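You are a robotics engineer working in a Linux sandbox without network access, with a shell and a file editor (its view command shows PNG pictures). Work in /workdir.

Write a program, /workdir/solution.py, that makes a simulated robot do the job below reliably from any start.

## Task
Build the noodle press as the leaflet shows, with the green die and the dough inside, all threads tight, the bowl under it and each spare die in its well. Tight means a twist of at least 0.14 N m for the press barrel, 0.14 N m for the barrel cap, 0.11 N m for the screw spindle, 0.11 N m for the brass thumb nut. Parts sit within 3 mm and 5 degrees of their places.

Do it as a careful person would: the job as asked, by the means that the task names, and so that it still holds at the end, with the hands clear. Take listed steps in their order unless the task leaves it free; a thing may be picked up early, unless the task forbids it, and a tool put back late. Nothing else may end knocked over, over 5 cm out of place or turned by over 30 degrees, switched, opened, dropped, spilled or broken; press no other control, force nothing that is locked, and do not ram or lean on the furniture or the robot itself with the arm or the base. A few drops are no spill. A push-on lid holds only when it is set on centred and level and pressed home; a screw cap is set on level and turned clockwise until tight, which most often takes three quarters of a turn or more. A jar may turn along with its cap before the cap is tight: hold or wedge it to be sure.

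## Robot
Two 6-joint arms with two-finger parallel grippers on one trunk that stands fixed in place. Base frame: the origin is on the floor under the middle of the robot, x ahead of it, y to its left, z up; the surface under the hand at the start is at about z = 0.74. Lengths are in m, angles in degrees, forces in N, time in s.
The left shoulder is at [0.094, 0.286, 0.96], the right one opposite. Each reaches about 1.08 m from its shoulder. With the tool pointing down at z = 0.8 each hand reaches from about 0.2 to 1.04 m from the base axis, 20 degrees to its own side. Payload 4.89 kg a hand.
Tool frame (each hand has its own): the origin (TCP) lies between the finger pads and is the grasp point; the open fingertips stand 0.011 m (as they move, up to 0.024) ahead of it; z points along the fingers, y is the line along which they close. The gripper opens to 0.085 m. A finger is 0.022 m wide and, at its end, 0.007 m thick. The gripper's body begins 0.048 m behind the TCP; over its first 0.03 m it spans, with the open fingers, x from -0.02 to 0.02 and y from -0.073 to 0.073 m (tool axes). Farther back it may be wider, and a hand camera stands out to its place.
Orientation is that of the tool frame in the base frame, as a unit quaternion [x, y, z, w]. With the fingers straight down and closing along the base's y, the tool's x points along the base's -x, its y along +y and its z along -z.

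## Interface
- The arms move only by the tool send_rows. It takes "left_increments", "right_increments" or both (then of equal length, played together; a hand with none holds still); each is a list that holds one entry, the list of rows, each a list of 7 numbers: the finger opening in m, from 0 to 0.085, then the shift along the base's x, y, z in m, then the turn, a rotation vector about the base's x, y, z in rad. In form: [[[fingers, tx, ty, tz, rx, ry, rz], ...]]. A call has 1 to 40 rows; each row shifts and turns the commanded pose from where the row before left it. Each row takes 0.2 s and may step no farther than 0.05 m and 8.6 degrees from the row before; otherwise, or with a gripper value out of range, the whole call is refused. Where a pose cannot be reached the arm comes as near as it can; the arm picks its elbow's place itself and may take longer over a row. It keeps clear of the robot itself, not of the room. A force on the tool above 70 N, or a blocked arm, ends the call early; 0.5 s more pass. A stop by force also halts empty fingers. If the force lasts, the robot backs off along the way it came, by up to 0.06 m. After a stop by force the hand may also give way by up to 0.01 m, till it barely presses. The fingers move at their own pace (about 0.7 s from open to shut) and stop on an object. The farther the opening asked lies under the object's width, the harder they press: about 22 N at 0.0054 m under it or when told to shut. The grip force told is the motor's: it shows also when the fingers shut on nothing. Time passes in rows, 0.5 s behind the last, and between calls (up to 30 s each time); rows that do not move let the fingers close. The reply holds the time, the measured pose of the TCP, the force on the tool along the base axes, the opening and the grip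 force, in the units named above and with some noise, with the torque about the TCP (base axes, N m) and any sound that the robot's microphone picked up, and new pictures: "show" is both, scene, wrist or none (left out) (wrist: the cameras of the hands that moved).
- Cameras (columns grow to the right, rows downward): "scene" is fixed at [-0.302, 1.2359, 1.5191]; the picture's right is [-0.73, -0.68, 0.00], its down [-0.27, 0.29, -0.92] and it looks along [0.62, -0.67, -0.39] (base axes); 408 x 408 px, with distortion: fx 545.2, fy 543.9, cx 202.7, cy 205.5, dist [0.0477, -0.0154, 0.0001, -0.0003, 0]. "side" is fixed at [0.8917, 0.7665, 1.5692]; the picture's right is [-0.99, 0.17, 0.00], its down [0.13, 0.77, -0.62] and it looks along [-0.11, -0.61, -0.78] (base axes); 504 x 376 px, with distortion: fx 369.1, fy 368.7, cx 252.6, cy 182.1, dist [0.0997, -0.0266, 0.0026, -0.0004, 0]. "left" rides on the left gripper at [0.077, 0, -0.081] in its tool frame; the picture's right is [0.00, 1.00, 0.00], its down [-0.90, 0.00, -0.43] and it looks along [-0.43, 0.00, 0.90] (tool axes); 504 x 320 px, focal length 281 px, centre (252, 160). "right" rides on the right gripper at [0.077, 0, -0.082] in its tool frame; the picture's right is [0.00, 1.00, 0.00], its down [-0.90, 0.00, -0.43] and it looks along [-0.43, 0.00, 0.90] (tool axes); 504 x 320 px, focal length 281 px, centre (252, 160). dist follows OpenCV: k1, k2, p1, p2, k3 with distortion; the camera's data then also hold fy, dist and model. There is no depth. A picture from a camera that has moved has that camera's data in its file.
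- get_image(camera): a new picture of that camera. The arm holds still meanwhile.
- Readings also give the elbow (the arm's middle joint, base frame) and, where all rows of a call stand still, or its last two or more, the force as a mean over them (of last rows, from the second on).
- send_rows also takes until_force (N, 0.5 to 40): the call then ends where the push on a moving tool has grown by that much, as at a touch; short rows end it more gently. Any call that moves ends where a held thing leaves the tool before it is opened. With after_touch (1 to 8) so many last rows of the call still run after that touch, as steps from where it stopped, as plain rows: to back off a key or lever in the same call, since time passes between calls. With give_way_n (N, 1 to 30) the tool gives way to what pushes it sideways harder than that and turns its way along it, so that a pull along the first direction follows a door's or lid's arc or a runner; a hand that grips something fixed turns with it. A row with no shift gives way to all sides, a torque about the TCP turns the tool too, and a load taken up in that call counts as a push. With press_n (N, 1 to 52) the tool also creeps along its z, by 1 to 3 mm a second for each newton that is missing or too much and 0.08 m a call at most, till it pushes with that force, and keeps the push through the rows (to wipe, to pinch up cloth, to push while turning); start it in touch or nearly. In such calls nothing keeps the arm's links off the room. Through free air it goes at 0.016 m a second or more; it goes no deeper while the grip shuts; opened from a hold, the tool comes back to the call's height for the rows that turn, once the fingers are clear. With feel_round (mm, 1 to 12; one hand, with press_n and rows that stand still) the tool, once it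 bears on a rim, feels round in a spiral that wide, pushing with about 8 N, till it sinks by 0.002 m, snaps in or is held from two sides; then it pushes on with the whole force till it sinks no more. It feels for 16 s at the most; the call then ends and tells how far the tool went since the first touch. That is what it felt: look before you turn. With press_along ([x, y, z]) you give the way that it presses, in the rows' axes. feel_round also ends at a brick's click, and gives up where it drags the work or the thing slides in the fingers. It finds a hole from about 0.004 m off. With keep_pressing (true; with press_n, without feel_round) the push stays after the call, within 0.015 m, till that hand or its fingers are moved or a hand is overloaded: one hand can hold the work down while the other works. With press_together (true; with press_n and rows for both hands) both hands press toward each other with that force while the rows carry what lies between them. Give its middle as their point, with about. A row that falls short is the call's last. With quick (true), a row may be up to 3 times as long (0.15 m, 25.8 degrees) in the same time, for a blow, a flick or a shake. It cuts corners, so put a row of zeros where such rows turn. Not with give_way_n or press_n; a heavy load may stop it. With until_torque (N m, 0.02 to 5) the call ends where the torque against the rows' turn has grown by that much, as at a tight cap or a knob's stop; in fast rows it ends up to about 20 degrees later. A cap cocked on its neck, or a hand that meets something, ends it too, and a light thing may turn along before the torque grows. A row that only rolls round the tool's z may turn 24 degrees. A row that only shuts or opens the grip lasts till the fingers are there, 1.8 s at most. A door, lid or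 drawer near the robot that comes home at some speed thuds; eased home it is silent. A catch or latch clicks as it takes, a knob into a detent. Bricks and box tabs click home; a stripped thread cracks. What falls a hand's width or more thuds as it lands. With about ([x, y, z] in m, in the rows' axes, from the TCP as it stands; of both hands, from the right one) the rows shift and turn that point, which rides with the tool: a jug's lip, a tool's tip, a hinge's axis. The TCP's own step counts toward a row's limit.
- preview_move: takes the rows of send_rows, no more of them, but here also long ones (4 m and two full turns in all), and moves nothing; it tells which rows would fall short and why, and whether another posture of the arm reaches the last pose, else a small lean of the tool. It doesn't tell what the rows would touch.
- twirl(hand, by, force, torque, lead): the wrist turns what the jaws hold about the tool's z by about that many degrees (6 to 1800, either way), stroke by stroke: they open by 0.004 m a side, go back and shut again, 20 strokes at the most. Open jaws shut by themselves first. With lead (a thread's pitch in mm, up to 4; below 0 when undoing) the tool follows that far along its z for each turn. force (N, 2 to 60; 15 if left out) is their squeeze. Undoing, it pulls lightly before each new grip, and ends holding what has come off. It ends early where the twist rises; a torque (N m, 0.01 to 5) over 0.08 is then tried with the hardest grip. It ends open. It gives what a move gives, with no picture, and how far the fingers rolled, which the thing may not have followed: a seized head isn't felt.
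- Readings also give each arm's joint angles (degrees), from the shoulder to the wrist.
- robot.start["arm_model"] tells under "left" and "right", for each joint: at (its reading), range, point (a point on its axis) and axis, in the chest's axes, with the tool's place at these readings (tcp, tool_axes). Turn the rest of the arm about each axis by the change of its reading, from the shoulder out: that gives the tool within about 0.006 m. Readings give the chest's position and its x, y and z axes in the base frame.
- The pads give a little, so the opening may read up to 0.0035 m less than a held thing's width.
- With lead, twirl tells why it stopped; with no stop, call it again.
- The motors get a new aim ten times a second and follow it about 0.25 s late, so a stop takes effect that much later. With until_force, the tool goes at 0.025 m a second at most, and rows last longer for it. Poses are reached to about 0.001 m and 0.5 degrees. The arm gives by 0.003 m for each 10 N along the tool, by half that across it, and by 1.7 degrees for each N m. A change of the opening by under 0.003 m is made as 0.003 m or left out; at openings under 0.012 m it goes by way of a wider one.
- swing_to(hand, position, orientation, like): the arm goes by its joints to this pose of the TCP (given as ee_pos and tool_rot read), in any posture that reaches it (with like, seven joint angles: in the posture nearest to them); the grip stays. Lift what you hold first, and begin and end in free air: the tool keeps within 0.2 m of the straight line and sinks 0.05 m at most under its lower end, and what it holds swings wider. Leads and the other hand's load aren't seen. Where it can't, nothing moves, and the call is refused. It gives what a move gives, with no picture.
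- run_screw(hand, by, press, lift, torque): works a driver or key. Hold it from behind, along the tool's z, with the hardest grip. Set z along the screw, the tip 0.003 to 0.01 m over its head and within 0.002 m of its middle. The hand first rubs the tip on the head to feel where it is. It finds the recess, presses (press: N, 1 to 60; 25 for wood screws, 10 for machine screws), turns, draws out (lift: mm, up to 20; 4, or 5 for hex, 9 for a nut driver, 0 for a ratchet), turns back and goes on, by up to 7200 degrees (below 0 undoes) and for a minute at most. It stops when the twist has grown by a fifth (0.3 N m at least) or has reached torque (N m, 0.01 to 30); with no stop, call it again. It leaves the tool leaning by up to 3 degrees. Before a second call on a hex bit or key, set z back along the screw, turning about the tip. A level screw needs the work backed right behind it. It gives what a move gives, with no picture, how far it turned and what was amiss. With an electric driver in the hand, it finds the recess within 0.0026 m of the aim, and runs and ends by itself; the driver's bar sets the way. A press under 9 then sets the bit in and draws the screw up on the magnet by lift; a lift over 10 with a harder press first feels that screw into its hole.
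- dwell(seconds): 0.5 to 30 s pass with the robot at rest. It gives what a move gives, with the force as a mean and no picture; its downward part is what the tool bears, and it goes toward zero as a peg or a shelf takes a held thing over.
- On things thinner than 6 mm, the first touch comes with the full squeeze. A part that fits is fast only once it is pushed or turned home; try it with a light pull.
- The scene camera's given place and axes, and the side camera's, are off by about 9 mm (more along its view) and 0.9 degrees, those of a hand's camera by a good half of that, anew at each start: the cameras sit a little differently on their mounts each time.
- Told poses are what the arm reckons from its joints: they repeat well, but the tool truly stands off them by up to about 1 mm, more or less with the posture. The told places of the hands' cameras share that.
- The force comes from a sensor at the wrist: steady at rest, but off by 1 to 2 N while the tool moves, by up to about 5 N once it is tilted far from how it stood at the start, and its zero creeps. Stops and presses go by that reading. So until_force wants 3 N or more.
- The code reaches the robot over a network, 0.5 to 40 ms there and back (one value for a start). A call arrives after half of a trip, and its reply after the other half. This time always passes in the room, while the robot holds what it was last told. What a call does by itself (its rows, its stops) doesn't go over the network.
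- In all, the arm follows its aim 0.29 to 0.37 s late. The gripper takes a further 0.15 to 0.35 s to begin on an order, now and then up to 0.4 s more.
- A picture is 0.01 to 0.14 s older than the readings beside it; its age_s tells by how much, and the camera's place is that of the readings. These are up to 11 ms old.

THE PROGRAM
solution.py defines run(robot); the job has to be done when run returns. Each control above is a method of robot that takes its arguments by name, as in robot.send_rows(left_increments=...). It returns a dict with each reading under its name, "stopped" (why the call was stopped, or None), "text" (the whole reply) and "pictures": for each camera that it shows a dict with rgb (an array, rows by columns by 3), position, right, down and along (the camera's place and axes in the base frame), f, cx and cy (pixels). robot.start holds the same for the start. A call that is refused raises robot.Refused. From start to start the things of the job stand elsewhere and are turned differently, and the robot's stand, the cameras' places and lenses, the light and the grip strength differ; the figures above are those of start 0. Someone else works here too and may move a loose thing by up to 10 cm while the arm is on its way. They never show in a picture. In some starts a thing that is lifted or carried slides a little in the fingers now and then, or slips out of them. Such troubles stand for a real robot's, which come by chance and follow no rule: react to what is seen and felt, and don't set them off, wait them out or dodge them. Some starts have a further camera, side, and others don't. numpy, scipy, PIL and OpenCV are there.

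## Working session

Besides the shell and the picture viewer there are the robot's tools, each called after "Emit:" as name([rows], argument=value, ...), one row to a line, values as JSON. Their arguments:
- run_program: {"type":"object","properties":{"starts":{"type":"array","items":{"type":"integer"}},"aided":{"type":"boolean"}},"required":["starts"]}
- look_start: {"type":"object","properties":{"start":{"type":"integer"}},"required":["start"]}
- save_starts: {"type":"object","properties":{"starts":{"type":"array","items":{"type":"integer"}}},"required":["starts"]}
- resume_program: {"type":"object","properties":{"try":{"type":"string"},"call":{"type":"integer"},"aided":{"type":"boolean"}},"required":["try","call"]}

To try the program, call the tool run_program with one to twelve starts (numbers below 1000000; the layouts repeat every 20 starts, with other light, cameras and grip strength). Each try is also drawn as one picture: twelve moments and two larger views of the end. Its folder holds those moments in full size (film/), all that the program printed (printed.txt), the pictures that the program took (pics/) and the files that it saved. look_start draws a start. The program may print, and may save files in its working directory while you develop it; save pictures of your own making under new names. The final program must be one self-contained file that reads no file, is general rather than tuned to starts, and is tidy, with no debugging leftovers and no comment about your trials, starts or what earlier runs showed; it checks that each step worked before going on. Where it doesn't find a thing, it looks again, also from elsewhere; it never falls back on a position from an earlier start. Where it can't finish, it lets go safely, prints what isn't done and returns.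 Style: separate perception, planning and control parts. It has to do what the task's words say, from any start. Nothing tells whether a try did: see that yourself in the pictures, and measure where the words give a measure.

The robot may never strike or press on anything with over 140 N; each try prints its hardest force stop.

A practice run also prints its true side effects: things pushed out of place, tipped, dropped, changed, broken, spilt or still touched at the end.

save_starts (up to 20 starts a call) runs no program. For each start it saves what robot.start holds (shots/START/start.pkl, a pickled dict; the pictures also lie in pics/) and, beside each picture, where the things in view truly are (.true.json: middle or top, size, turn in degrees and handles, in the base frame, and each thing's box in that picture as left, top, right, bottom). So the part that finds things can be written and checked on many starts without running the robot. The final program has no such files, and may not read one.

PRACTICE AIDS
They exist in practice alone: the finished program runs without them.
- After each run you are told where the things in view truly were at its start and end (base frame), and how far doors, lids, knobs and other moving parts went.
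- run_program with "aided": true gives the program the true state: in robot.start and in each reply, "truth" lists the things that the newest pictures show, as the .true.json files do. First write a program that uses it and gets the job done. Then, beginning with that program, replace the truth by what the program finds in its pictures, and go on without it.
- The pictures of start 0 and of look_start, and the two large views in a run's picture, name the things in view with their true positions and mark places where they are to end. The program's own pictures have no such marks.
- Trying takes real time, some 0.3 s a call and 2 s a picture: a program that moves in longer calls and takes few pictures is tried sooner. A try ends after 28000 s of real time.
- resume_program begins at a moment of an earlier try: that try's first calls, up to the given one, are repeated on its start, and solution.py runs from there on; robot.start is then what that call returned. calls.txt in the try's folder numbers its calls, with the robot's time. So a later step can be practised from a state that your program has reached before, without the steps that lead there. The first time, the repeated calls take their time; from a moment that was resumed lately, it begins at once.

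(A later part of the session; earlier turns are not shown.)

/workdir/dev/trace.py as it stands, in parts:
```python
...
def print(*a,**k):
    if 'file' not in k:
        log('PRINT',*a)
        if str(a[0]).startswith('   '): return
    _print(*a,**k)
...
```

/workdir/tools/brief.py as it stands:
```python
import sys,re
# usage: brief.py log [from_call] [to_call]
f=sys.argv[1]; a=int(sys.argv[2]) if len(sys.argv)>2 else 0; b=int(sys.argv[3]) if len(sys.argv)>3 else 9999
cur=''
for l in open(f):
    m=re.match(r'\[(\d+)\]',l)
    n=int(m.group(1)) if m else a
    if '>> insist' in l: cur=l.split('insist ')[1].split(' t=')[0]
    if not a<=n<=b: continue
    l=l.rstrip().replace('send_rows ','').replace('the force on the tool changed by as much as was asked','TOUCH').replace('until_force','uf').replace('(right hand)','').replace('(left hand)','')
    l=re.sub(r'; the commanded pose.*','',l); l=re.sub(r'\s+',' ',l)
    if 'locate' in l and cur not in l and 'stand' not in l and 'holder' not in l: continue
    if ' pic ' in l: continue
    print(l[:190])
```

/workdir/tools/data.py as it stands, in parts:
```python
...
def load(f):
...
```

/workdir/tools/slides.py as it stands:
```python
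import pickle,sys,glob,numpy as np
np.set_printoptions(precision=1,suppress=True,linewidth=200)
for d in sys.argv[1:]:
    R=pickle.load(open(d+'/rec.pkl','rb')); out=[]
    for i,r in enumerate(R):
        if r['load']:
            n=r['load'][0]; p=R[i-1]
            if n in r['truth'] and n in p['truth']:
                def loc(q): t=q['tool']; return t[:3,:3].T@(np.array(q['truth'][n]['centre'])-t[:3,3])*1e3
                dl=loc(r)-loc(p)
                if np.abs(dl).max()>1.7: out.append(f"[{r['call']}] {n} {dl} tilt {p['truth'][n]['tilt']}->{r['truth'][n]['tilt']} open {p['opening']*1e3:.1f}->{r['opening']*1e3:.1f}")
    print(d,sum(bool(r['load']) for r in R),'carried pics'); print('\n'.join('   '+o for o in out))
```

Emit:
run_program(starts=[130,131,132,133,134,135,136,137,138,139], aided=true)

```text
start 130: the program ran to its end; ended at 1205 s after 330 calls; force stops 0; side effects: none; picture: runs/023_start130/film.png
truly, at the start (base frame, m): noodle press stand middle [0.694, 0.009, 0.79], turned -98.0 degrees; enamel bowl middle [0.448, 0.288, 0.762], turned 17.0 degrees; green noodle die middle [0.336, -0.277, 0.746], turned -178.0 degrees; white noodle die middle [0.538, -0.059, 0.746], turned -110.0 degrees; orange noodle die middle [0.678, -0.322, 0.746], turned 68.0 degrees; blue noodle die middle [0.405, -0.068, 0.746], turned 162.0 degrees; rice dough middle [0.64, 0.426, 0.761], turned -7.0 degrees; brass piston middle [0.508, 0.132, 0.754], turned 145.0 degrees; red hand wheel middle [0.531, -0.412, 0.746], turned 104.0 degrees; press barrel middle [0.613, 0.251, 0.767], turned 17.0 degrees; barrel cap middle [0.728, 0.215, 0.754], turned -61.0 degrees; screw spindle middle [0.532, 0.004, 0.752], turned 157.0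 degrees; brass thumb nut middle [0.409, 0.071, 0.749], turned -80.0 degrees; spindle holder middle [0.535, -0.19, 0.755], turned -90.0 degrees; green saucer middle [0.67, 0.35, 0.743], turned -90.0 degrees; leaflet middle [0.944, -0.24, 0.873], turned -87.0 degrees
truly, at the end (base frame, m): noodle press stand middle [0.693, 0.009, 0.79], turned -99.0 degrees; enamel bowl middle [0.699, 0.043, 0.782], turned 35.0 degrees; green noodle die middle [0.698, 0.043, 0.843], turned -172.0 degrees; white noodle die middle [0.619, -0.078, 0.762], turned -103.0 degrees; orange noodle die middle [0.679, -0.088, 0.762], turned 135.0 degrees; blue noodle die middle [0.737, -0.096, 0.762], turned 111.0 degrees; rice dough middle [0.698, 0.043, 0.87], turned -6.0 degrees; brass piston middle [0.699, 0.043, 0.905], turned 158.0 degrees; red hand wheel middle [0.698, 0.043, 0.994], turned 155.0 degrees; press barrel middle [0.699, 0.043, 0.875], turned -171.0 degrees; barrel cap middle [0.699, 0.043, 0.923], turned -55.0 degrees; screw spindle middle [0.699, 0.043, 0.967], turned 67.0 degrees; brass thumb nut middle [0.699, 0.043, 1.009], turned -66.0 degrees
white die: the white die cannot be brought in as it is held
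barrel: the barrel slid in the fingers
thumb nut: the thumb nut left the fingers
The noodle press is built.
calls 330 s 1353

start 131: the program ran to its end; ended at 1040 s after 291 calls; force stops 0; side effects: none; picture: runs/023_start131/film.png
truly, at the start (base frame, m): noodle press stand middle [0.695, -0.109, 0.79], turned -85.0 degrees; enamel bowl middle [0.473, 0.265, 0.762], turned 155.0 degrees; green noodle die middle [0.478, -0.471, 0.746], turned 135.0 degrees; white noodle die middle [0.464, -0.218, 0.746], turned -58.0 degrees; orange noodle die middle [0.773, -0.296, 0.746], turned -108.0 degrees; blue noodle die middle [0.672, -0.336, 0.746], turned 110.0 degrees; rice dough middle [0.597, 0.249, 0.761], turned -99.0 degrees; brass piston middle [0.544, -0.014, 0.754], turned 66.0 degrees; red hand wheel middle [0.622, -0.477, 0.746], turned -163.0 degrees; press barrel middle [0.846, 0.167, 0.767], turned 100.0 degrees; barrel cap middle [0.484, 0.084, 0.754], turned 72.0 degrees; screw spindle middle [0.546, -0.167, 0.752], turned -46.0 degrees; brass thumb nut middle [0.433, -0.075, 0.749], turned -84.0 degrees; spindle holder middle [0.535, -0.34, 0.755], turned -90.0 degrees; green saucer middle [0.67, 0.2, 0.743], turned -90.0 degrees; leaflet middle [0.953, -0.308, 0.873], turned -89.0 degrees
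truly, at the end (base frame, m): noodle press stand middle [0.695, -0.108, 0.79], turned -85.0 degrees; enamel bowl middle [0.693, -0.073, 0.782], turned 116.0 degrees; green noodle die middle [0.692, -0.073, 0.843], turned 140.0 degrees; white noodle die middle [0.644, -0.211, 0.762], turned -52.0 degrees; orange noodle die middle [0.703, -0.205, 0.762], turned -163.0 degrees; blue noodle die middle [0.763, -0.2, 0.762], turned 115.0 degrees; rice dough middle [0.693, -0.073, 0.87], turned -98.0 degrees; brass piston middle [0.693, -0.073, 0.905], turned 76.0 degrees; red hand wheel middle [0.692, -0.073, 0.994], turned -164.0 degrees; press barrel middle [0.692, -0.074, 0.875], turned 170.0 degrees; barrel cap middle [0.692, -0.074, 0.923], turned 74.0 degrees; screw spindle middle [0.692, -0.074, 0.967], turned -162.0 degrees; brass thumb nut middle [0.692, -0.074, 1.009], turned -82.0 degrees; spindle holder middle [0.535, -0.34, 0.755], turned -90.0 degrees
The noodle press is built.
calls 291 s 1200

start 132: the program ran to its end; ended at 1160 s after 326 calls; force stops 0; side effects: none; picture: runs/023_start132/film.png
truly, at the start (base frame, m): noodle press stand middle [0.719, -0.091, 0.79], turned -86.0 degrees; enamel bowl middle [0.469, -0.015, 0.762], turned -14.0 degrees; green noodle die middle [0.473, -0.126, 0.746], turned -25.0 degrees; white noodle die middle [0.793, -0.47, 0.746], turned -147.0 degrees; orange noodle die middle [0.766, -0.279, 0.746], turned 135.0 degrees; blue noodle die middle [0.559, -0.392, 0.746], turned 155.0 degrees; rice dough middle [0.615, 0.325, 0.761], turned -109.0 degrees; brass piston middle [0.606, 0.135, 0.754], turned -3.0 degrees; red hand wheel middle [0.429, -0.389, 0.746], turned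 134.0 degrees; press barrel middle [0.894, 0.123, 0.767], turned -129.0 degrees; barrel cap middle [0.491, 0.166, 0.754], turned -28.0 degrees; screw spindle middle [0.414, -0.243, 0.752], turned -161.0 degrees; brass thumb nut middle [0.698, 0.114, 0.749], turned 45.0 degrees; spindle holder middle [0.585, -0.29, 0.755], turned -90.0 degrees; green saucer middle [0.72, 0.25, 0.743], turned -90.0 degrees; leaflet middle [0.995, -0.201, 0.873], turned -84.0 degrees
truly, at the end (base frame, m): noodle press stand middle [0.719, -0.091, 0.79], turned -86.0 degrees; enamel bowl middle [0.717, -0.056, 0.782], turned -67.0 degrees; green noodle die middle [0.716, -0.056, 0.843], turned -21.0 degrees; white noodle die middle [0.665, -0.193, 0.762], turned -113.0 degrees; orange noodle die middle [0.727, -0.19, 0.762], turned -161.0 degrees; blue noodle die middle [0.785, -0.184, 0.762], turned 159.0 degrees; rice dough middle [0.716, -0.056, 0.87], turned -97.0 degrees; brass piston middle [0.717, -0.056, 0.905], turned 6.0 degrees; red hand wheel middle [0.716, -0.056, 0.994], turned 165.0 degrees; press barrel middle [0.716, -0.056, 0.875], turned 79.0 degrees; barrel cap middle [0.716, -0.056, 0.923], turned -28.0 degrees; screw spindle middle [0.716, -0.056, 0.967], turned 169.0 degrees; brass thumb nut middle [0.716, -0.056, 1.009], turned 49.0 degrees
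dough: the dough left the fingers
The noodle press is built.
calls 326 s 1411

start 133: the program ran to its end; ended at 1200 s after 360 calls; force stops 0; side effects: none; picture: runs/023_start133/film.png
truly, at the start (base frame, m): noodle press stand middle [0.701, -0.045, 0.79], turned -88.0 degrees; enamel bowl middle [0.401, 0.165, 0.762], turned -25.0 degrees; green noodle die middle [0.829, -0.311, 0.746], turned -166.0 degrees; white noodle die middle [0.819, -0.241, 0.746], turned 65.0 degrees; orange noodle die middle [0.853, 0.002, 0.746], turned 168.0 degrees; blue noodle die middle [0.421, -0.12, 0.746], turned 135.0 degrees; rice dough middle [0.914, 0.203, 0.761], turned 99.0 degrees; brass piston middle [0.821, 0.138, 0.754], turned -107.0 degrees; red hand wheel middle [0.583, -0.483, 0.746], turned -32.0 degrees; press barrel middle [0.94, 0.087, 0.767], turned 161.0 degrees; barrel cap middle [0.547, -0.038, 0.754], turned 26.0 degrees; screw spindle middle [0.523, -0.143, 0.752], turned 80.0 degrees; brass thumb nut middle [0.735, -0.342, 0.749], turned -49.0 degrees; spindle holder middle [0.585, -0.29, 0.755], turned -90.0 degrees; green saucer middle [0.72, 0.25, 0.743], turned -90.0 degrees; leaflet middle [0.98, -0.3, 0.873], turned -89.0 degrees
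truly, at the end (base frame, m): noodle press stand middle [0.701, -0.045, 0.79], turned -88.0 degrees; enamel bowl middle [0.682, -0.01, 0.782], turned -76.0 degrees; green noodle die middle [0.699, -0.01, 0.843], turned -163.0 degrees; white noodle die middle [0.644, -0.146, 0.762], turned 97.0 degrees; orange noodle die middle [0.705, -0.143, 0.762], turned -145.0 degrees; blue noodle die middle [0.765, -0.141, 0.762], turned 91.0 degrees; rice dough middle [0.699, -0.011, 0.87], turned 105.0 degrees; brass piston middle [0.699, -0.01, 0.905], turned -106.0 degrees; red hand wheel middle [0.699, -0.01, 0.994], turned -77.0 degrees; press barrel middle [0.699, -0.01, 0.875], turned -5.0 degrees; barrel cap middle [0.699, -0.01, 0.923], turned 28.0 degrees; screw spindle middle [0.699, -0.01, 0.967], turned 16.0 degrees; brass thumb nut middle [0.699, -0.01, 1.009], turned -43.0 degrees
bowl: the bowl met something on its way in
bowl: the bowl met something on its way in
bowl: the bowl left the fingers
bowl: the bowl met something on its way in
The noodle press is built.
calls 360 s 1451

start 134: the program ran to its end; ended at 875 s after 296 calls; force stops 0; side effects: none; picture: runs/023_start134/film.png
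truly, at the start (base frame, m): noodle press stand middle [0.77, -0.12, 0.79], turned -90.0 degrees; enamel bowl middle [0.506, 0.086, 0.762], turned -66.0 degrees; green noodle die middle [0.508, -0.348, 0.746], turned -104.0 degrees; white noodle die middle [0.736, -0.355, 0.746], turned 104.0 degrees; orange noodle die middle [0.806, -0.338, 0.746], turned 36.0 degrees; blue noodle die middle [0.554, -0.217, 0.746], turned -126.0 degrees; rice dough middle [0.865, 0.236, 0.761], turned -170.0 degrees; brass piston middle [1.011, 0.115, 0.754], turned -61.0 degrees; red hand wheel middle [0.675, -0.504, 0.746], turned -175.0 degrees; press barrel middle [0.758, 0.359, 0.767], turned -74.0 degrees; barrel cap middle [0.733, 0.082, 0.754], turned -30.0 degrees; screw spindle middle [0.572, -0.138, 0.752], turned -73.0 degrees; brass thumb nut middle [0.629, -0.228, 0.749], turned -17.0 degrees; spindle holder middle [0.635, -0.34, 0.755], turned -90.0 degrees; green saucer middle [0.77, 0.2, 0.743], turned -90.0 degrees
truly, at the end (base frame, m): noodle press stand middle [0.77, -0.12, 0.79], turned -90.0 degrees; enamel bowl middle [0.77, -0.084, 0.782], turned -93.0 degrees; green noodle die middle [0.77, -0.085, 0.843], turned -104.0 degrees; white noodle die middle [0.711, -0.218, 0.762], turned 104.0 degrees; orange noodle die middle [0.77, -0.217, 0.762], turned 95.0 degrees; blue noodle die middle [0.83, -0.218, 0.762], turned -156.0 degrees; rice dough middle [0.77, -0.085, 0.87], turned -170.0 degrees; brass piston middle [0.77, -0.084, 0.905], turned -60.0 degrees; red hand wheel middle [0.769, -0.085, 0.994], turned 70.0 degrees; press barrel middle [0.77, -0.085, 0.875], turned -164.0 degrees; barrel cap middle [0.77, -0.085, 0.923], turned -32.0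 degrees; screw spindle middle [0.77, -0.085, 0.967], turned -18.0 degrees; brass thumb nut middle [0.629, -0.228, 0.749], turned -17.0 degrees
thumb nut: the right arm has no clear way
thumb nut: the right arm has no clear way
thumb nut: the right arm has no clear way
thumb nut: the right arm has no clear way
thumb nut: the right arm has no clear way
thumb nut: the right arm has no clear way
thumb nut: the right arm has no clear way
Stopped: the thumb nut could not be fitted
Traceback (most recent call last):
  File "solution.py", line 2043, in run
    try: _run(Spy(robot))
         ~~~~^^^^^^^^^^^^
  File "solution.py", line 1971, in run
    job.finish()
    ~~~~~~~~~~^^
  File "solution.py", line 1962, in finish
    self.arms.park(self.arms.out)
    ~~~~~~~~~~~~~~^^^^^^^^^^^^^^^
  File "solution.py", line 1515, in park
    arm.travel(pose([0.35, 0.55 * arm.space.sign, self.scene.table + 0.3], tool_axes(0)))
    ~~~~~~~~~~^^^^^^^^^^^^^^^^^^^^^^^^^^^^^^^^^^^^^^^^^^^^^^^^^^^^^^^^^^^^^^^^^^^^^^^^^^^
  File "solution.py", line 1464, in travel
    raise Mishap(f'the {self.side} arm has no clear way')
<run_path>.Mishap: the right arm has no clear way

calls 296 s 923

start 135: the program ran to its end; ended at 1055 s after 352 calls; force stops 0; side effects: none; picture: runs/023_start135/film.png
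truly, at the start (base frame, m): noodle press stand middle [0.81, 0.012, 0.79], turned 90.0 degrees; enamel bowl middle [0.664, 0.235, 0.762], turned -93.0 degrees; green noodle die middle [0.822, -0.376, 0.746], turned 149.0 degrees; white noodle die middle [0.503, 0.008, 0.746], turned 170.0 degrees; orange noodle die middle [0.767, -0.249, 0.746], turned 82.0 degrees; blue noodle die middle [0.6, -0.145, 0.746], turned 164.0 degrees; rice dough middle [0.704, 0.381, 0.761], turned 151.0 degrees; brass piston middle [0.633, 0.042, 0.754], turned 74.0 degrees; red hand wheel middle [0.609, -0.448, 0.746], turned 151.0 degrees; press barrel middle [0.884, 0.202, 0.767], turned -160.0 degrees; barrel cap middle [0.547, 0.205, 0.754], turned 156.0 degrees; screw spindle middle [0.677, -0.052, 0.752], turned -6.0 degrees; brass thumb nut middle [0.565, 0.002, 0.749], turned -50.0 degrees; spindle holder middle [0.635, -0.24, 0.755], turned -90.0 degrees; green saucer middle [0.77, 0.3, 0.743], turned -90.0 degrees
truly, at the end (base frame, m): noodle press stand middle [0.837, -0.001, 0.79], turned 36.0 degrees; enamel bowl middle [0.81, -0.031, 0.782], turned -123.0 degrees; green noodle die middle [0.81, -0.021, 0.843], turned 98.0 degrees; white noodle die middle [0.953, 0.01, 0.762], turned 161.0 degrees; orange noodle die middle [0.917, 0.058, 0.762], turned 12.0 degrees; blue noodle die middle [0.881, 0.107, 0.762], turned 80.0 degrees; rice dough middle [0.81, -0.022, 0.87], turned 99.0 degrees; brass piston middle [0.81, -0.021, 0.905], turned 23.0 degrees; red hand wheel middle [0.809, -0.022, 0.994], turned 110.0 degrees; press barrel middle [0.809, -0.021, 0.875], turned -69.0 degrees; barrel cap middle [0.809, -0.021, 0.923], turned 102.0 degrees; screw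 spindle middle [0.809, -0.021, 0.967], turned -70.0 degrees; brass thumb nut middle [0.565, 0.002, 0.749], turned -50.0 degrees
wheel: the wheel does not go on to its square
wheel: the wheel does not go on to its square
wheel: the wheel left the fingers
wheel: the left arm fell short
wheel: the left arm fell short
wheel: the left arm fell short
wheel: the left arm fell short
Stopped: the wheel could not be fitted
Not done: wheel, thumb nut
calls 352 s 1093

start 136: the program ran to its end; ended at 1160 s after 312 calls; force stops 0; side effects: none; picture: runs/023_start136/film.png
truly, at the start (base frame, m): noodle press stand middle [0.77, -0.07, 0.79], turned -90.0 degrees; enamel bowl middle [0.57, 0.259, 0.762], turned 88.0 degrees; green noodle die middle [0.524, -0.38, 0.746], turned 56.0 degrees; white noodle die middle [0.796, -0.34, 0.746], turned 51.0 degrees; orange noodle die middle [0.721, -0.269, 0.746], turned 13.0 degrees; blue noodle die middle [0.731, -0.44, 0.746], turned 178.0 degrees; rice dough middle [0.763, 0.373, 0.761], turned -127.0 degrees; brass piston middle [0.888, 0.141, 0.754], turned -111.0 degrees; red hand wheel middle [0.658, -0.559, 0.746], turned -34.0 degrees; press barrel middle [0.742, 0.136, 0.767], turned 86.0 degrees; barrel cap middle [0.591, -0.074, 0.754], turned 144.0 degrees; screw spindle middle [0.583, -0.19, 0.752], turned 126.0 degrees; brass thumb nut middle [0.869, -0.328, 0.749], turned -158.0 degrees; spindle holder middle [0.635, -0.29, 0.755], turned -90.0 degrees; green saucer middle [0.77, 0.25, 0.743], turned -90.0 degrees; leaflet middle [1.05, -0.254, 0.873], turned -93.0 degrees
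truly, at the end (base frame, m): noodle press stand middle [0.77, -0.069, 0.79], turned -90.0 degrees; enamel bowl middle [0.771, -0.035, 0.782], turned 115.0 degrees; green noodle die middle [0.77, -0.034, 0.843], turned 58.0 degrees; white noodle die middle [0.71, -0.169, 0.762], turned 52.0 degrees; orange noodle die middle [0.77, -0.168, 0.762], turned 73.0 degrees; blue noodle die middle [0.829, -0.168, 0.762], turned 178.0 degrees; rice dough middle [0.77, -0.035, 0.87], turned -130.0 degrees; brass piston middle [0.77, -0.035, 0.905], turned -115.0 degrees; red hand wheel middle [0.77, -0.034, 0.994], turned -21.0 degrees; press barrel middle [0.77, -0.034, 0.875], turned -3.0 degrees; barrel cap middle [0.77, -0.034, 0.923], turned 143.0 degrees; screw spindle middle [0.77, -0.034, 0.967], turned 163.0 degrees; brass thumb nut middle [0.77, -0.034, 1.009], turned -156.0 degrees
green die: the fingers met something on their way to the green die
barrel: the left arm fell short
barrel: the left arm fell short
The noodle press is built.
calls 312 s 1264

start 137: the program ran to its end; ended at 1187 s after 346 calls; force stops 0; side effects: none; picture: runs/023_start137/film.png
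truly, at the start (base frame, m): noodle press stand middle [0.803, 0.015, 0.79], turned -84.0 degrees; enamel bowl middle [0.719, 0.262, 0.762], turned -91.0 degrees; green noodle die middle [0.893, -0.334, 0.746], turned 68.0 degrees; white noodle die middle [0.597, -0.173, 0.746], turned 157.0 degrees; orange noodle die middle [0.836, -0.196, 0.746], turned -5.0 degrees; blue noodle die middle [0.625, 0.028, 0.746], turned 91.0 degrees; rice dough middle [0.979, 0.159, 0.761], turned 151.0 degrees; brass piston middle [0.612, 0.185, 0.754], turned -73.0 degrees; red hand wheel middle [0.702, -0.426, 0.746], turned 18.0 degrees; press barrel middle [0.868, 0.221, 0.767], turned -23.0 degrees; barrel cap middle [0.628, 0.397, 0.754], turned 41.0 degrees; screw spindle middle [0.738, -0.289, 0.752], turned -130.0 degrees; brass thumb nut middle [0.597, -0.287, 0.749], turned 150.0 degrees; spindle holder middle [0.685, -0.19, 0.755], turned -90.0 degrees; green saucer middle [0.82, 0.35, 0.743], turned -90.0 degrees
truly, at the end (base frame, m): noodle press stand middle [0.804, 0.015, 0.79], turned -84.0 degrees; enamel bowl middle [0.785, 0.048, 0.782], turned -129.0 degrees; green noodle die middle [0.8, 0.049, 0.843], turned 74.0 degrees; white noodle die middle [0.754, -0.089, 0.762], turned 163.0 degrees; orange noodle die middle [0.814, -0.083, 0.762], turned 61.0 degrees; blue noodle die middle [0.872, -0.077, 0.762], turned 52.0 degrees; rice dough middle [0.8, 0.049, 0.87], turned 135.0 degrees; brass piston middle [0.8, 0.049, 0.905], turned -66.0 degrees; red hand wheel middle [0.8, 0.05, 0.994], turned 37.0 degrees; press barrel middle [0.8, 0.05, 0.875], turned 17.0 degrees; barrel cap middle [0.8, 0.05, 0.923], turned 47.0 degrees; screw spindle middle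 [0.8, 0.05, 0.967], turned -144.0 degrees; brass thumb nut middle [0.8, 0.05, 1.009], turned 157.0 degrees
dough: the dough left the fingers
The noodle press is built.
calls 346 s 1414

start 138: the program ran to its end; ended at 1110 s after 324 calls; force stops 0; side effects: none; picture: runs/023_start138/film.png
truly, at the start (base frame, m): noodle press stand middle [0.761, -0.069, 0.79], turned 90.0 degrees; enamel bowl middle [0.445, 0.168, 0.762], turned -177.0 degrees; green noodle die middle [0.722, -0.327, 0.746], turned -97.0 degrees; white noodle die middle [0.735, -0.497, 0.746], turned 166.0 degrees; orange noodle die middle [0.846, -0.328, 0.746], turned -16.0 degrees; blue noodle die middle [0.601, -0.207, 0.746], turned -61.0 degrees; rice dough middle [0.617, 0.145, 0.761], turned 142.0 degrees; brass piston middle [0.95, 0.146, 0.754], turned -76.0 degrees; red hand wheel middle [0.541, -0.532, 0.746], turned -4.0 degrees; press barrel middle [0.977, 0.025, 0.767], turned 115.0 degrees; barrel cap middle [0.542, 0.015, 0.754], turned -73.0 degrees; screw spindle middle [0.521, -0.329, 0.752], turned 142.0 degrees; brass thumb nut middle [0.611, -0.069, 0.749], turned 67.0 degrees; spindle holder middle [0.635, -0.34, 0.755], turned -90.0 degrees; green saucer middle [0.77, 0.2, 0.743], turned -90.0 degrees
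truly, at the end (base frame, m): noodle press stand middle [0.761, -0.069, 0.79], turned 90.0 degrees; enamel bowl middle [0.76, -0.105, 0.782], turned -178.0 degrees; green noodle die middle [0.76, -0.105, 0.843], turned -97.0 degrees; white noodle die middle [0.82, 0.028, 0.762], turned -164.0 degrees; orange noodle die middle [0.76, 0.028, 0.762], turned 45.0 degrees; blue noodle die middle [0.7, 0.028, 0.762], turned -92.0 degrees; rice dough middle [0.76, -0.106, 0.87], turned 139.0 degrees; brass piston middle [0.76, -0.105, 0.905], turned -77.0 degrees; red hand wheel middle [0.76, -0.104, 0.994], turned -78.0 degrees; press barrel middle [0.761, -0.104, 0.875], turned 0.0 degrees; barrel cap middle [0.761, -0.104, 0.923], turned -73.0 degrees; screw spindle middle [0.761, -0.104, 0.967], turned -166.0 degrees; brass thumb nut middle [0.761, -0.104, 1.009], turned 64.0 degrees
The noodle press is built.
calls 324 s 1182

start 139: the program ran to its end; ended at 947 s after 302 calls; force stops 0; side effects: np wheel is still touched; picture: runs/023_start139/film.png
truly, at the start (base frame, m): noodle press stand middle [0.742, -0.017, 0.79], turned -93.0 degrees; enamel bowl middle [0.506, -0.035, 0.762], turned 164.0 degrees; green noodle die middle [0.583, -0.157, 0.746], turned 164.0 degrees; white noodle die middle [0.738, -0.216, 0.746], turned -141.0 degrees; orange noodle die middle [0.826, -0.237, 0.746], turned 121.0 degrees; blue noodle die middle [0.509, -0.155, 0.746], turned -178.0 degrees; rice dough middle [0.852, 0.278, 0.761], turned 122.0 degrees; brass piston middle [0.495, 0.283, 0.754], turned 11.0 degrees; red hand wheel middle [0.569, -0.368, 0.746], turned 180.0 degrees; press barrel middle [0.579, 0.426, 0.767], turned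 149.0 degrees; barrel cap middle [0.581, 0.112, 0.754], turned 161.0 degrees; screw spindle middle [0.475, -0.249, 0.752], turned -167.0 degrees; brass thumb nut middle [0.745, -0.349, 0.749], turned -79.0 degrees; spindle holder middle [0.585, -0.24, 0.755], turned -90.0 degrees; green saucer middle [0.72, 0.3, 0.743], turned -90.0 degrees; leaflet middle [1.005, -0.301, 0.873], turned -87.0 degrees
truly, at the end (base frame, m): noodle press stand middle [0.741, -0.016, 0.79], turned -93.0 degrees; enamel bowl middle [0.745, 0.019, 0.782], turned 104.0 degrees; green noodle die middle [0.744, 0.019, 0.843], turned 162.0 degrees; white noodle die middle [0.677, -0.11, 0.762], turned -144.0 degrees; orange noodle die middle [0.736, -0.113, 0.762], turned 179.0 degrees; blue noodle die middle [0.795, -0.117, 0.762], turned 119.0 degrees; rice dough middle [0.744, 0.02, 0.87], turned 121.0 degrees; brass piston middle [0.744, 0.019, 0.905], turned 14.0 degrees; red hand wheel middle [0.743, 0.017, 1.123], turned 73.0 degrees; press barrel middle [0.743, 0.019, 0.875], turned 14.0 degrees; barrel cap middle [0.743, 0.019, 0.923], turned 102.0 degrees; screw spindle middle [0.743, 0.019, 0.967], turned -167.0 degrees; brass thumb nut middle [0.745, -0.349, 0.749], turned -79.0 degrees
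piston: the piston slid in the fingers
wheel: the wheel does not go on to its square
wheel: the right arm has no clear way
wheel: the right arm has no clear way
wheel: the right arm has no clear way
wheel: the right arm has no clear way
wheel: the right arm has no clear way
wheel: the right arm has no clear way
Stopped: the wheel could not be fitted
ion.py", line 1961, in finish
    self.free_hands()
    ~~~~~~~~~~~~~~~^^
  File "solution.py", line 1958, in free_hands
    self.fitter.put_down(stop)
    ~~~~~~~~~~~~~~~~~~~~^^^^^^
  File "solution.py", line 2030, in g
    return f(self,*a,**k)
  File "solution.py", line 1768, in put_down
    load, tool = arm.load, self.hover_over(berth)[-1]
                           ~~~~~~~~~~~~~~~^^^^^^^
  File "solution.py", line 2030, in g
    return f(self,*a,**k)
  File "solution.py", line 1745, in hover_over
    arm.travel(goal)
    ~~~~~~~~~~^^^^^^
  File "solution.py", line 1464, in travel
    raise Mishap(f'the {self.side} arm has no clear way')
<run_path>.Mishap: the right arm has no clear way

calls 302 s 1026
```

```bash
cd /workdir; python3 tools/slides.py runs/023_start13* | grep -v '^$'; grep -h "imprint" runs/023*/log.txt | awk '$3!="0"{printf "%s %s %s; ",$1,$3,$5}'; echo; python3 tools/brief.py runs/023_start130/log.txt 0 999 | grep -B7 -A1 -E "PRINT (white die|barrel|thumb nut)" | cut -c1-150
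```

```text
runs/023_start130 18 carried pics
   [181] barrel [-0.4 -0.3  2.1] tilt 0->0 open 44.4->44.4
runs/023_start131 14 carried pics
runs/023_start132 15 carried pics
   [175] dough [ 76.  376.2 192.3] tilt 0->0 open 32.5->32.5
runs/023_start133 20 carried pics
   [214] barrel [-1.8  0.5 -0.7] tilt 97->1 open 43.9->43.9
runs/023_start134 14 carried pics
runs/023_start135 19 carried pics
   [239] spindle [-2.1 -0.6  0.9] tilt 82->0 open 26.9->26.9
runs/023_start136 16 carried pics
   [163] barrel [23.4  0.4 23.9] tilt 97->98 open 44.3->43.7
runs/023_start137 17 carried pics
runs/023_start138 15 carried pics
runs/023_start139 15 carried pics
   [190] piston [-0.1  0.3  2.7] tilt 0->0 open 13.7->13.7
[181] 5 0.55; [184] 5 0.54; [110] 1 0.83; [175] None 0.04; [176] None 0.04; [134] 1 0.77; [158] 1 0.74; [163] 1 0.75; [176] 1 0.78; [214] 2 0.54; [288] 1 0.60; [110] 1 0.74; [163] None 0.01; [190] None -0.09; [191] None -0.08; [133] 1 0.81; [258] 1 0.34; [109] 1 0.69; [190] 4 0.42; [193] 4 0.50; 
[88] right {} 22 [535.6 -55.8 84.8] F [-0.8 0.4 0.2] open 53.2 0.0
[89] locate white die sup 0.81 seen 0.96 moved [ 0.4 -0.6 0. ] 0.0° err[ 0.4 -0.4 0. ] tilt 0/0
[90] right {} 5 [535.9 -56.4 54.6] F [-0.3 0.1 0.2] open 53.2 0.1
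[91] right {'uf': 5.0} 10 [536.1 -56.3 24.7] F [-0.6 0.4 0.3] open 53.2 0.0
[92] right {} 5 [536.1 -56.3 24.9] F [-0.5 -0.1 0.1] open 41.1 40.1
[94] right {} 6 [536. -56.4 44.5] F [-0.7 0.1 -1.8] open 41.1 39.7
[94] >> hover_over t=196
[94] PRINT white die: the white die cannot be brought in as it is held
[94] >> recover t=196
--
[176] left {'uf': 5.0} 10 [559. 239.6 83.7] F [0.2 0.1 1. ] open 55.9 0.1
[177] left {} 5 [559. 239.7 83.7] F [0.8 0.6 1.1] open 44.4 39.7
[179] left {} 6 [559. 240. 103.9] F [ 0.3 0.4 -3.4] open 44.4 39.4
[179] >> hover_over t=389
[180] left {} 21 [698.8 42.8 207.8] F [ 0.2 0. -3. ] open 44.4 39.2
[181] locate stand sup 0.72 seen 0.50 moved [-1. -0.2 -0. ] 0.1° err[-0. -0.9 -0.1] tilt 0/0
[181] imprint 5 L0 0.55
[181] PRINT barrel: the barrel slid in the fingers
[181] >> recover t=395
--
[303] locate thumb nut sup 0.56 seen 1.00 moved [-0.9 -0. -0. ] 0.0° err[-0. -0.3 0.1] tilt 0/0
[304] left {} 6 [409. 70.8 60.7] F [ 0.3 -0.1 1.6] open 37.2 0.1
[305] left {'uf': 5.0} 10 [408.6 71.1 31.3] F [-0.1 0.1 1.6] open 37.2 0.1
[306] left {} 5 [408.6 71.1 31.2] F [-0.2 0.2 1.6] open 25.7 40.3
[308] left {} 6 [408.8 71. 50.6] F [ 0.6 -0.2 0.4] open 25.7 40.0
[308] >> hover_over t=1010
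[309] left {} 28 [408.9 70.8 127.6] F [0.5 0.3 1. ] open 0.0 31.3 stopped in row 4 : the held thing left the tool
[309] PRINT thumb nut: the thumb nut left the fingers
[309] >> recover t=1012
```

```bash
cd /workdir && python3 tools/brief.py runs/023_start130/log.txt 80 89 | cut -c1-170; echo; python3 tools/brief.py runs/023_start136/log.txt 0 999 | grep -B8 -A2 -E "PRINT (green die|barrel)" | cut -c1-170
```

```text
[80] right {} 27 [740. -97.6 62.9] F [ 0. 0.6 -0.1] open 42.0 39.7
[81] locate stand sup 0.63 seen 0.31 moved [ 0.1 0.4 -0. ] 0.1° err[ 0.4 -0.1 0. ] tilt 0/0
[81] imprint 0 L0 0.91
[82] right {} 2 [740.1 -97.6 63. ] F [ 0. 0.6 -0.1] open 42.0 40.0
[83] right {'uf': 3.0} 17 [740. -97.4 47.5] F [-0.7 0.3 -0.1] open 42.0 39.9 stopped in row 14 : TOUCH
[84] right {'press_n': 6, 'feel_round': 4, 'press_along': [0, 0, -1]} 3 [736.9 -95.8 44.6] F [ 4.9 -6.9 5.6] open 42.0 40.1 the right tool went since the first touch: [-0
[84] >> let_go t=178
[85] right {} 5 [736.9 -96. 44.6] F [ 0.2 -0.3 -0.4] open 53.2 0.0
[86] right {} 8 [733.4 -92.4 101.4] F [-0.5 -0.5 -1.2] open 53.2 0.1
[86] >> confirm blue die t=183
[87] locate stand sup 0.60 seen 0.36 moved [-0.5 -0.5 0. ] 0.2° err[ 0.9 -0.6 0. ] tilt 0/0
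[87] locate blue die sup 0.76 seen 0.84 moved [-2.5 0.1 0. ] 0.0° err[ 0. -0.6 0. ] tilt 0/0
[87] locate blue die sup 0.76 seen 0.84 moved [-1.7 0.8 0. ] 0.0° err[ 0.1 -0.6 0. ] tilt 0/0
[87] PRINT confirm blue die [-1.7 0.8 0. ] 0.76 0.84
[87] >> insist white die t=183
[87] >> take white die t=183
[88] right {} 22 [535.6 -55.8 84.8] F [-0.8 0.4 0.2] open 53.2 0.0
[89] locate white die sup 0.81 seen 0.96 moved [ 0.4 -0.6 0. ] 0.0° err[ 0.4 -0.4 0. ] tilt 0/0

[124] PRINT confirm bowl [ 1. -0. 0.] 0.91 0.42
[124] >> insist green die t=283
[124] >> take green die t=283
[125] left {} 22 [349.6 549.6 300.4] F [-0.1 0.3 0. ] open 60.1 0.1
[126] right {} 12 [ 523.6 -380.7 88.2] F [0.9 0.1 0.5] open 53.1 0.2
[127] locate green die sup 0.69 seen 1.00 moved [-0.6 0.3 -0. ] 0.0° err[-0.1 -0.4 -0.1] tilt 0/0
[128] right {} 5 [ 522.7 -380.2 58.2] F [1. 0.2 1.3] open 53.1 0.1
[129] right {'uf': 5.0} 10 [ 523.4 -380.3 32. ] F [0.8 0.2 0.8] open 53.6 0.1 stopped in row 10 : TOUCH
[129] PRINT green die: the fingers met something on their way to the green die
[129] >> recover t=293
[130] right {} 8 [ 523. -381.1 91.7] F [1.4 1. 0. ] open 53.1 0.0
--
[152] locate barrel sup 0.71 seen 1.00 moved [-0.2 0.2 0. ] 0.2° err[-1.5 0.3 -0.4] tilt 97/97
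[153] left {} 5 [743. 174.1 50.6] F [-1.9 -1. 1.1] open 56.1 0.2
[154] left {'uf': 5.0} 10 [741.2 149.3 33.2] F [-1.8 -1.4 0.9] open 56.1 0.0
[155] left {} 5 [741.3 149.5 33.4] F [-1.6 -1.4 1.3] open 44.3 38.4
[157] left {} 6 [741.5 149.7 52.9] F [-1.8 -1.7 -2.5] open 44.3 38.4
[157] >> put_down t=361
[157] >> hover_over t=361
[158] left {} 37 [591.9 142.2 92. ] F [ 1.1 0.1 17.6] open 43.7 38.1
[158] PRINT barrel: the left arm fell short
[158] >> recover t=371
[159] left {} 5 [591.7 142. 103.3] F [-0.2 0.7 -4.2] open 43.7 38.8
[159] >> put_down t=375
[159] >> hover_over t=375
[160] left {} 37 [586.8 141.7 49.9] F [-0.1 0.7 -4.9] open 43.7 39.0
[160] PRINT barrel: the left arm fell short
[160] >> recover t=386
[161] left {} 5 [586.4 142.1 69.6] F [-0.3 0.1 -4.7] open 43.7 38.8
```

```bash
cd /workdir && grep -h "feel_round" runs/023_start130/log.txt | head -2 | cut -c1-700; grep -h "TOUCH\|as much as was asked" runs/023_start130/log.txt | head -1 | cut -c100-500; python3 - <<'E'
import pickle
R=pickle.load(open('/workdir/runs/023_start136/rec.pkl','rb'))
print([(r['call'],r['truth']['green die']['centre']) for r in R if 120<r['call']<140 and 'green die' in r['truth']])
R=pickle.load(open('/workdir/runs/023_start132/rec.pkl','rb'))
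print([(r['call'],r['truth']['dough']['centre'],r['truth']['dough']['tilt']) for r in R if 160<r['call']<180 and 'dough' in r['truth']])
E
python3 tools/brief.py runs/023_start132/log.txt 166 176 | cut -c1-150; python3 tools/brief.py runs/023_start137/log.txt 181 191 | cut -c1-150
```

```text
[84] send_rows right {'press_n': 6, 'feel_round': 4, 'press_along': [0, 0, -1]} 3 [736.9 -95.8  44.6] F [ 4.9 -6.9  5.6] open 42.0 40.1  the right tool went since the first touch: [-0.0032, 0.0011, 0.0]
[231] send_rows left {'press_n': 5, 'feel_round': 3, 'press_along': [0, 0, -1]} 3 [698.5  43.5 199.2] F [1.6 0.9 0.7] open 13.6 40.1 stopped in row 3 (left hand): it sank and bears again, or is held from two sides; the commanded pose is now the measured one the left tool went since the first touch: [0.0001, 0.0002, -0.0003]
stopped in row 16 (right hand): the force on the tool changed by as much as was asked; the commanded pose now lies on the row's line, as far along as 
[(124, [0.524, -0.38, 0.746]), (127, [0.524, -0.38, 0.746]), (132, [0.546, -0.333, 0.746]), (134, [0.546, -0.333, 0.746]), (136, [0.546, -0.333, 0.746])]
[(164, [0.615, 0.325, 0.761], 0), (166, [0.615, 0.325, 0.761], 0), (172, [0.615, 0.324, 0.761], 0), (175, [0.615, 0.312, 0.761], 0)]
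[166] locate dough sup 0.78 seen 1.00 moved [-1.1 0.2 0. ] 0.0° err[ 0.1 -0.7 -0. ] tilt 0/0
[167] left {} 6 [615.5 324.2 80.5] F [-0.5 0. 0.7] open 45.5 0.1
[168] left {'uf': 5.0} 10 [615.4 324.1 50.2] F [ 0. -0.3 0.7] open 45.5 0.0
[169] left {} 5 [615.4 324.1 50.2] F [ 0.1 -0.1 0.5] open 35.6 0.0
[170] left {} 5 [615.5 324.2 49.7] F [0.1 0. 0.6] open 32.5 0.1 stopped in row 5 : the held thing left the tool
[171] left {} 5 [615.5 324.2 49.7] F [0.1 0. 0.2] open 32.5 0.4
[173] left {} 6 [615.7 324.2 70. ] F [-0.5 0.7 -1.6] open 32.5 0.4
[173] >> hover_over t=523
[174] left {} 29 [716.8 -56.9 243.5] F [-0.6 0.5 1.1] open 32.5 0.1
[175] locate stand sup 0.76 seen 0.63 moved [-0.1 -0. 0. ] 0.0° err[-0.3 -0.8 0.1] tilt 0/0
[175] imprint None L0 0.04
[175] PRINT dough: the dough left the fingers
[175] >> recover t=530
[176] imprint None L0 0.04
[181] left {} 14 [961.7 163.5 95.1] F [ 0.5 -0.6 0.2] open 46.4 0.1
[182] locate dough sup 0.79 seen 1.00 moved [-0.6 -0.2 0. ] 0.0° err[ 0.3 -0.5 0.3] tilt 0/0
[183] left {} 5 [968.2 161.3 66.2] F [ 0.1 0. -0.1] open 46.4 0.0
[184] left {'uf': 5.0} 10 [975.6 159.3 37.1] F [ 0.5 -0.3 -0.2] open 46.4 0.0
[185] left {} 5 [975.7 159.3 37.1] F [0.4 0.1 0. ] open 36.4 0.0
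[186] left {} 5 [975.7 159.3 37.2] F [ 0.5 -0.2 0.4] open 32.8 0.4
[188] left {} 6 [975.6 159.3 56.7] F [ 0.4 -0.1 -0.8] open 32.8 1.2
[188] >> put_down t=587
[188] >> hover_over t=587
[189] left {} 34 [940.7 157.5 243.2] F [ 0.2 -0.4 0. ] open 32.4 0.1 stopped in row 11 : the held thing left the tool
[190] imprint None L0 -0.09
[190] PRINT dough: the dough left the fingers
[190] >> recover t=591
[191] imprint None L0 -0.08
```

```bash
cd /workdir && python3 tools/brief.py runs/023_start133/log.txt 102 122 | cut -c1-150; echo; python3 tools/brief.py runs/023_start137/log.txt 105 130 | grep -v "^.... >>" | cut -c1-150
```

```text
[102] left {} 12 [400.4 229.3 111.5] F [-0.1 0.5 -0.2] open 20.3 0.1
[103] locate bowl sup 0.78 seen 0.90 moved [-0.5 0.4 0. ] 0.0° err[-0.7 -0.9 0.1] tilt 0/0
[104] left {} 5 [400.4 224.6 82.2] F [0.1 0.2 0.5] open 20.3 0.0
[105] left {'uf': 5.0} 10 [400.4 220.2 52.3] F [0. 0. 0.5] open 20.3 0.0
[106] left {} 5 [400.5 220.3 52.4] F [0.2 0.4 0.4] open 4.4 32.2
[108] left {} 6 [400.1 220.3 71.9] F [-0.1 0.1 -1.7] open 4.4 31.5
[108] >> hover_over t=253
[109] left {} 23 [559.4 23.6 108.9] F [-0.2 0.2 -0.5] open 4.4 31.5
[110] locate stand sup 0.82 seen 0.28 moved [-0.3 0.8 0. ] 0.1° err[-0.1 0. 0.1] tilt 0/0
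[110] imprint 0 L0 0.77
[111] left {} 2 [558.8 25. 109.7] F [ 0.4 0.1 -0.9] open 4.4 32.1
[112] left {'uf': 4.0} 10 [559.2 24.9 80.9] F [-0.1 -0.4 0.3] open 4.4 31.1 stopped in row 10 : TOUCH
[112] PRINT bowl: the bowl met something on its way in
[112] >> recover t=265
[113] left {} 5 [559. 25. 100.8] F [ 0. 0.1 -1.1] open 4.4 32.4
[113] >> put_down t=268
[113] >> hover_over t=268
[114] left {} 21 [560.6 220.1 77.4] F [ 0. 0.1 -0.3] open 4.4 31.8
[115] imprint 0 L0 0.77
[116] left {} 2 [560.6 220.1 77.5] F [ 0. 0.1 -0.2] open 4.4 32.6
[117] left {'uf': 3.0} 21 [560.5 219.8 52.6] F [ 0.9 -0.3 0.6] open 4.4 31.6 stopped in row 21 : TOUCH
[117] >> let_go t=281
[118] left {} 5 [560.4 219.7 52.7] F [ 0.8 -0.2 -0.1] open 20.0 0.1
[119] left {} 8 [553.5 227.2 112. ] F [ 0.2 0.1 -0.1] open 20.0 0.0
[119] >> take bowl t=284
[120] left {} 19 [583.4 116.5 110.8] F [0.4 0.2 0.9] open 20.0 0.1
[121] locate bowl sup 0.87 seen 0.89 moved [-1.4 0.3 0. ] 0.0° err[-0.4 -0.7 0. ] tilt 0/0
[122] left {} 5 [583. 121.5 81.6] F [ 0.7 -0.2 1.2] open 20.0 0.1

[105] left {} 5 [702.9 202.2 82.6] F [ 0.3 -0.5 -0.3] open 19.6 0.0
[106] left {'uf': 5.0} 10 [704.2 207.1 52.4] F [ 0.5 -0.4 -0.3] open 19.6 0.1
[107] left {} 5 [704.1 207.1 52.5] F [ 0.1 -0.2 -0.3] open 3.2 32.6
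[109] left {} 6 [704.4 206.9 72.5] F [ 0.2 -0.5 -1.9] open 3.2 32.6
[109] >> hover_over t=265
[110] left {} 21 [655.8 4.9 110. ] F [ 0.2 -0.2 -1.2] open 3.2 32.8
[111] locate stand sup 0.80 seen 0.13 moved [0.5 0.8 0. ] 0.1° err[ 1.8 -0.5 0.1] tilt 0/0
[111] imprint 0 L0 0.78
[112] left {} 2 [655.8 4.9 109.6] F [-0.2 -0.2 -1.6] open 3.2 32.6
[113] left {'uf': 4.0} 10 [655.6 5.2 79.9] F [ 0.4 -0.9 -1.3] open 3.2 33.1
[114] left {'uf': 4.0} 21 [729.9 13.3 79.5] F [ 0.1 -0.2 -1.6] open 3.2 33.1
[115] left {'uf': 3.0} 9 [730.1 13.3 72.4] F [ 0.2 -0.7 0. ] open 3.2 32.6 stopped in row 9 : TOUCH
[115] >> let_go t=286
[116] left {} 5 [730.1 13.3 72.4] F [ 0. -0.6 -0.5] open 20.0 0.0
[117] left {} 8 [722.2 7.4 131.4] F [ 0. -0.2 -0.9] open 20.0 0.1
[118] left {} 19 [710.5 39.8 96.7] F [ 0.2 -0.4 0.2] open 60.0 0.0
[119] left {'uf': 5.0} 10 [710.6 39.9 66.9] F [ 0.4 0. -0.1] open 60.0 0.0
[120] left {'uf': 3.0} 27 [727.3 41.3 67.6] F [ 0.6 -0.4 -0.5] open 60.0 0.1 stopped in row 14 : TOUCH
[121] left {} 7 [716.7 40.3 66.1] F [ 0.4 -0.2 -0.2] open 60.0 0.1
[122] left {} 8 [715.6 40.2 126.6] F [ 0.1 -0.1 -0.6] open 60.0 0.0
[122] >> confirm bowl t=300
[123] locate stand sup 0.77 seen 0.44 moved [-0.6 -0.5 0. ] 0.3° err[ 1.2 -1.1 0.1] tilt 0/0
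[123] locate bowl sup 0.23 seen 0.40 moved [-4. -0.8 0. ] 0.0° err[11.6 -0. 0.1] tilt 0/0
[123] PRINT confirm bowl [-4. -0.8 0. ] 0.23 0.4
[123] >> insist green die t=300
[123] >> take green die t=300
[124] left {} 21 [349.8 550. 298.8] F [ 0.2 -0.3 -0.2] open 60.0 0.1
[125] right {} 18 [ 894.1 -334.9 88.2] F [-0.7 1. 1. ] open 53.2 0.2
[126] locate green die sup 0.68 seen 1.00 moved [-1.1 0.1 0. ] 0.0° err[ 0.3 -0.5 0.1] tilt 0/0
[127] right {} 5 [ 893.2 -334.6 58.1] F [-1.2 0.5 1.2] open 53.2 0.2
[128] right {'uf': 5.0} 10 [ 893.2 -334.9 28.4] F [-1. 0.3 1. ] open 53.2 0.0
[129] right {} 5 [ 893.2 -334.9 28.5] F [-1.3 0.5 1.3] open 42.0 37.3
```

```bash
cd /workdir && for s in 135 139 130 131 134; do echo == $s; awk '/insist wheel/{f=1} f' runs/023_start$s/log.txt | grep -E "until_force': [35]|press_n|PRINT|let_go" | head -32 | sed -E "s/send_rows (left|right) //; s/\{'press_n': 3\}/T/; s/\{'until_force': (.)\.0\}/U\1/; s/\{'press_n': 4.*\]\}/FR/; s/open.*(TOUCH|as was asked).*/touch/; s/open [0-9.]+ [0-9.]+//; s/the (left|right) tool went since the first touch:/went/; s/stopped in row.*measured one/sank/; s/ +/ /g" | awk 'NR>1' | cut -c1-110 | awk '{ if ($2=="T") {printf "%s ", $6} else {print ""; printf "%s ",$0} }'; echo; done
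```

```text
== 135

[269] U3 25 [809.5 -21.3 283.5] F [-0.3 -2.4 0.4] touch 283.1] 282.1] 281.9] 280.5] 280.4] 
[275] U5 9 [809.4 -21.9 280.4] F [ 0. -0.7 1.2] touch 
[275] PRINT wheel: the wheel does not go on to its square 
[280] U3 21 [600.7 120.5 25.8] F [ 0.4 -0.7 0.8] touch 
[280] >> let_go t=927 
[286] U5 10 [601.1 121. 25.6] F [ 0. -0.9 0.8]  
[293] U3 25 [809. -21.2 283.5] F [ 0.1 -1.8 0.5] touch 283.3] 282.6] 281.8] 281.7] 280.4] 
[299] U5 9 [808.8 -21.6 280.3] F [ 0.4 -1.1 1.5] touch 
[299] PRINT wheel: the wheel does not go on to its square 
[304] U3 21 [600.7 120.4 25.5] F [ 0. -0.3 0.7] touch 
[304] >> let_go t=979 
[310] U5 10 [600.7 120.8 25.5] F [ 0.4 -0.7 1.5]  
[317] U3 25 [808.6 -21.4 283.3] F [ 1.2 -1.5 0.9] touch 283.2] 282.7] 282.1] 281. 280.7] 280.8] 280.9] 280.7] 
== 139

[272] U3 25 [742.8 19.7 283.3] F [ 0.5 -0.2 1.1] touch 283.6] 283.7] 284.2] 284.3] 284.5] 284.5] 284.5] 284.5] 284.3] 284.4] 284.2] 283.3] 283.6] 282.8] 281.7] 281.7] 282.2] 282.6] 283.1] 283.6] 283.7] 283.7] 
[295] U5 12 [743.4 19. 283.8] F [0.3 1. 1.9] touch 
[295] PRINT wheel: the wheel does not go on to its square 
[296] PRINT wheel: the right arm has no clear way 
[297] PRINT wheel: the right arm has no clear way 
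[298] PRINT wheel: the right arm has no clear way 
[299] PRINT wheel: the right arm has no clear way 
[300] PRINT wheel: the right arm has no clear way 
[301] PRINT wheel: the right arm has no clear way 
== 130

[293] U3 25 [699.1 43.5 282.7] F [0.3 0.5 0.9] touch 282.2] 281. 279.5] 
[297] U5 8 [698.9 43. 273.3] F [0.5 0.5 1.2] touch 
[297] >> let_go t=991 
[300] PRINT confirm wheel [-1.5 -1.1 2. ] 0.63 0.91 
[305] U5 10 [408.6 71.1 31.3] F [-0.1 0.1 1.6]  
[309] PRINT thumb nut: the thumb nut left the fingers 
[317] U5 10 [406.8 60.7 31. ] F [ 0. -0.4 1. ]  
[324] U3 12 [698.2 43.7 298.5] F [-0.2 -0.2 1.8] touch 
[329] PRINT confirm thumb nut [-0.6 0.1 0.5] 0.66 1.0 
[330] PRINT The noodle press is built. 
== 131

[255] U3 25 [691.9 -72.8 283.2] F [-2.1 1.4 1.1] touch 283.6] 283.8] 284. 284.1] 284.2] 284.2] 284.2] 284.1] 283.9] 283.6] 283.2] 282.8] 282.1] 280.8] 279.2] 
[271] U5 8 [692. -72.5 273.6] F [-1.2 0.6 1. ] touch 
[271] >> let_go t=933 
[274] PRINT confirm wheel [-1.1 0.6 2. ] 0.63 0.91 
[278] U5 10 [432.9 -74.2 31. ] F [-0.6 0.1 0.6]  
[285] U3 13 [692.1 -72.6 298.7] F [-1.4 0.6 0.9] touch 
[290] PRINT confirm thumb nut [ 0.1 -0.2 0.2] 0.74 1.0 
[291] PRINT The noodle press is built. 
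== 134

[263] U3 25 [768.5 -84.3 283.6] F [ 1.7 -1. 0.7] touch 283.6] 283.1] 282.4] 282.2] 282.2] 282.3] 282.7] 283.4] 283.8] 283.9] 284.1] 284.4] 284.5] 284.5] 284.3] 284.2] 284. 283.8] 283.3] 282.3] 281.9] 281.8] 
[286] U5 10 [768.5 -84. 273.6] F [ 2.2 -0.9 1. ] touch 
[286] >> let_go t=903 
[289] PRINT confirm wheel [0.9 0.4 1.6] 0.68 0.86 
[289] PRINT thumb nut: the right arm has no clear way 
[290] PRINT thumb nut: the right arm has no clear way 
[291] PRINT thumb nut: the right arm has no clear way 
[292] PRINT thumb nut: the right arm has no clear way 
[293] PRINT thumb nut: the right arm has no clear way 
```

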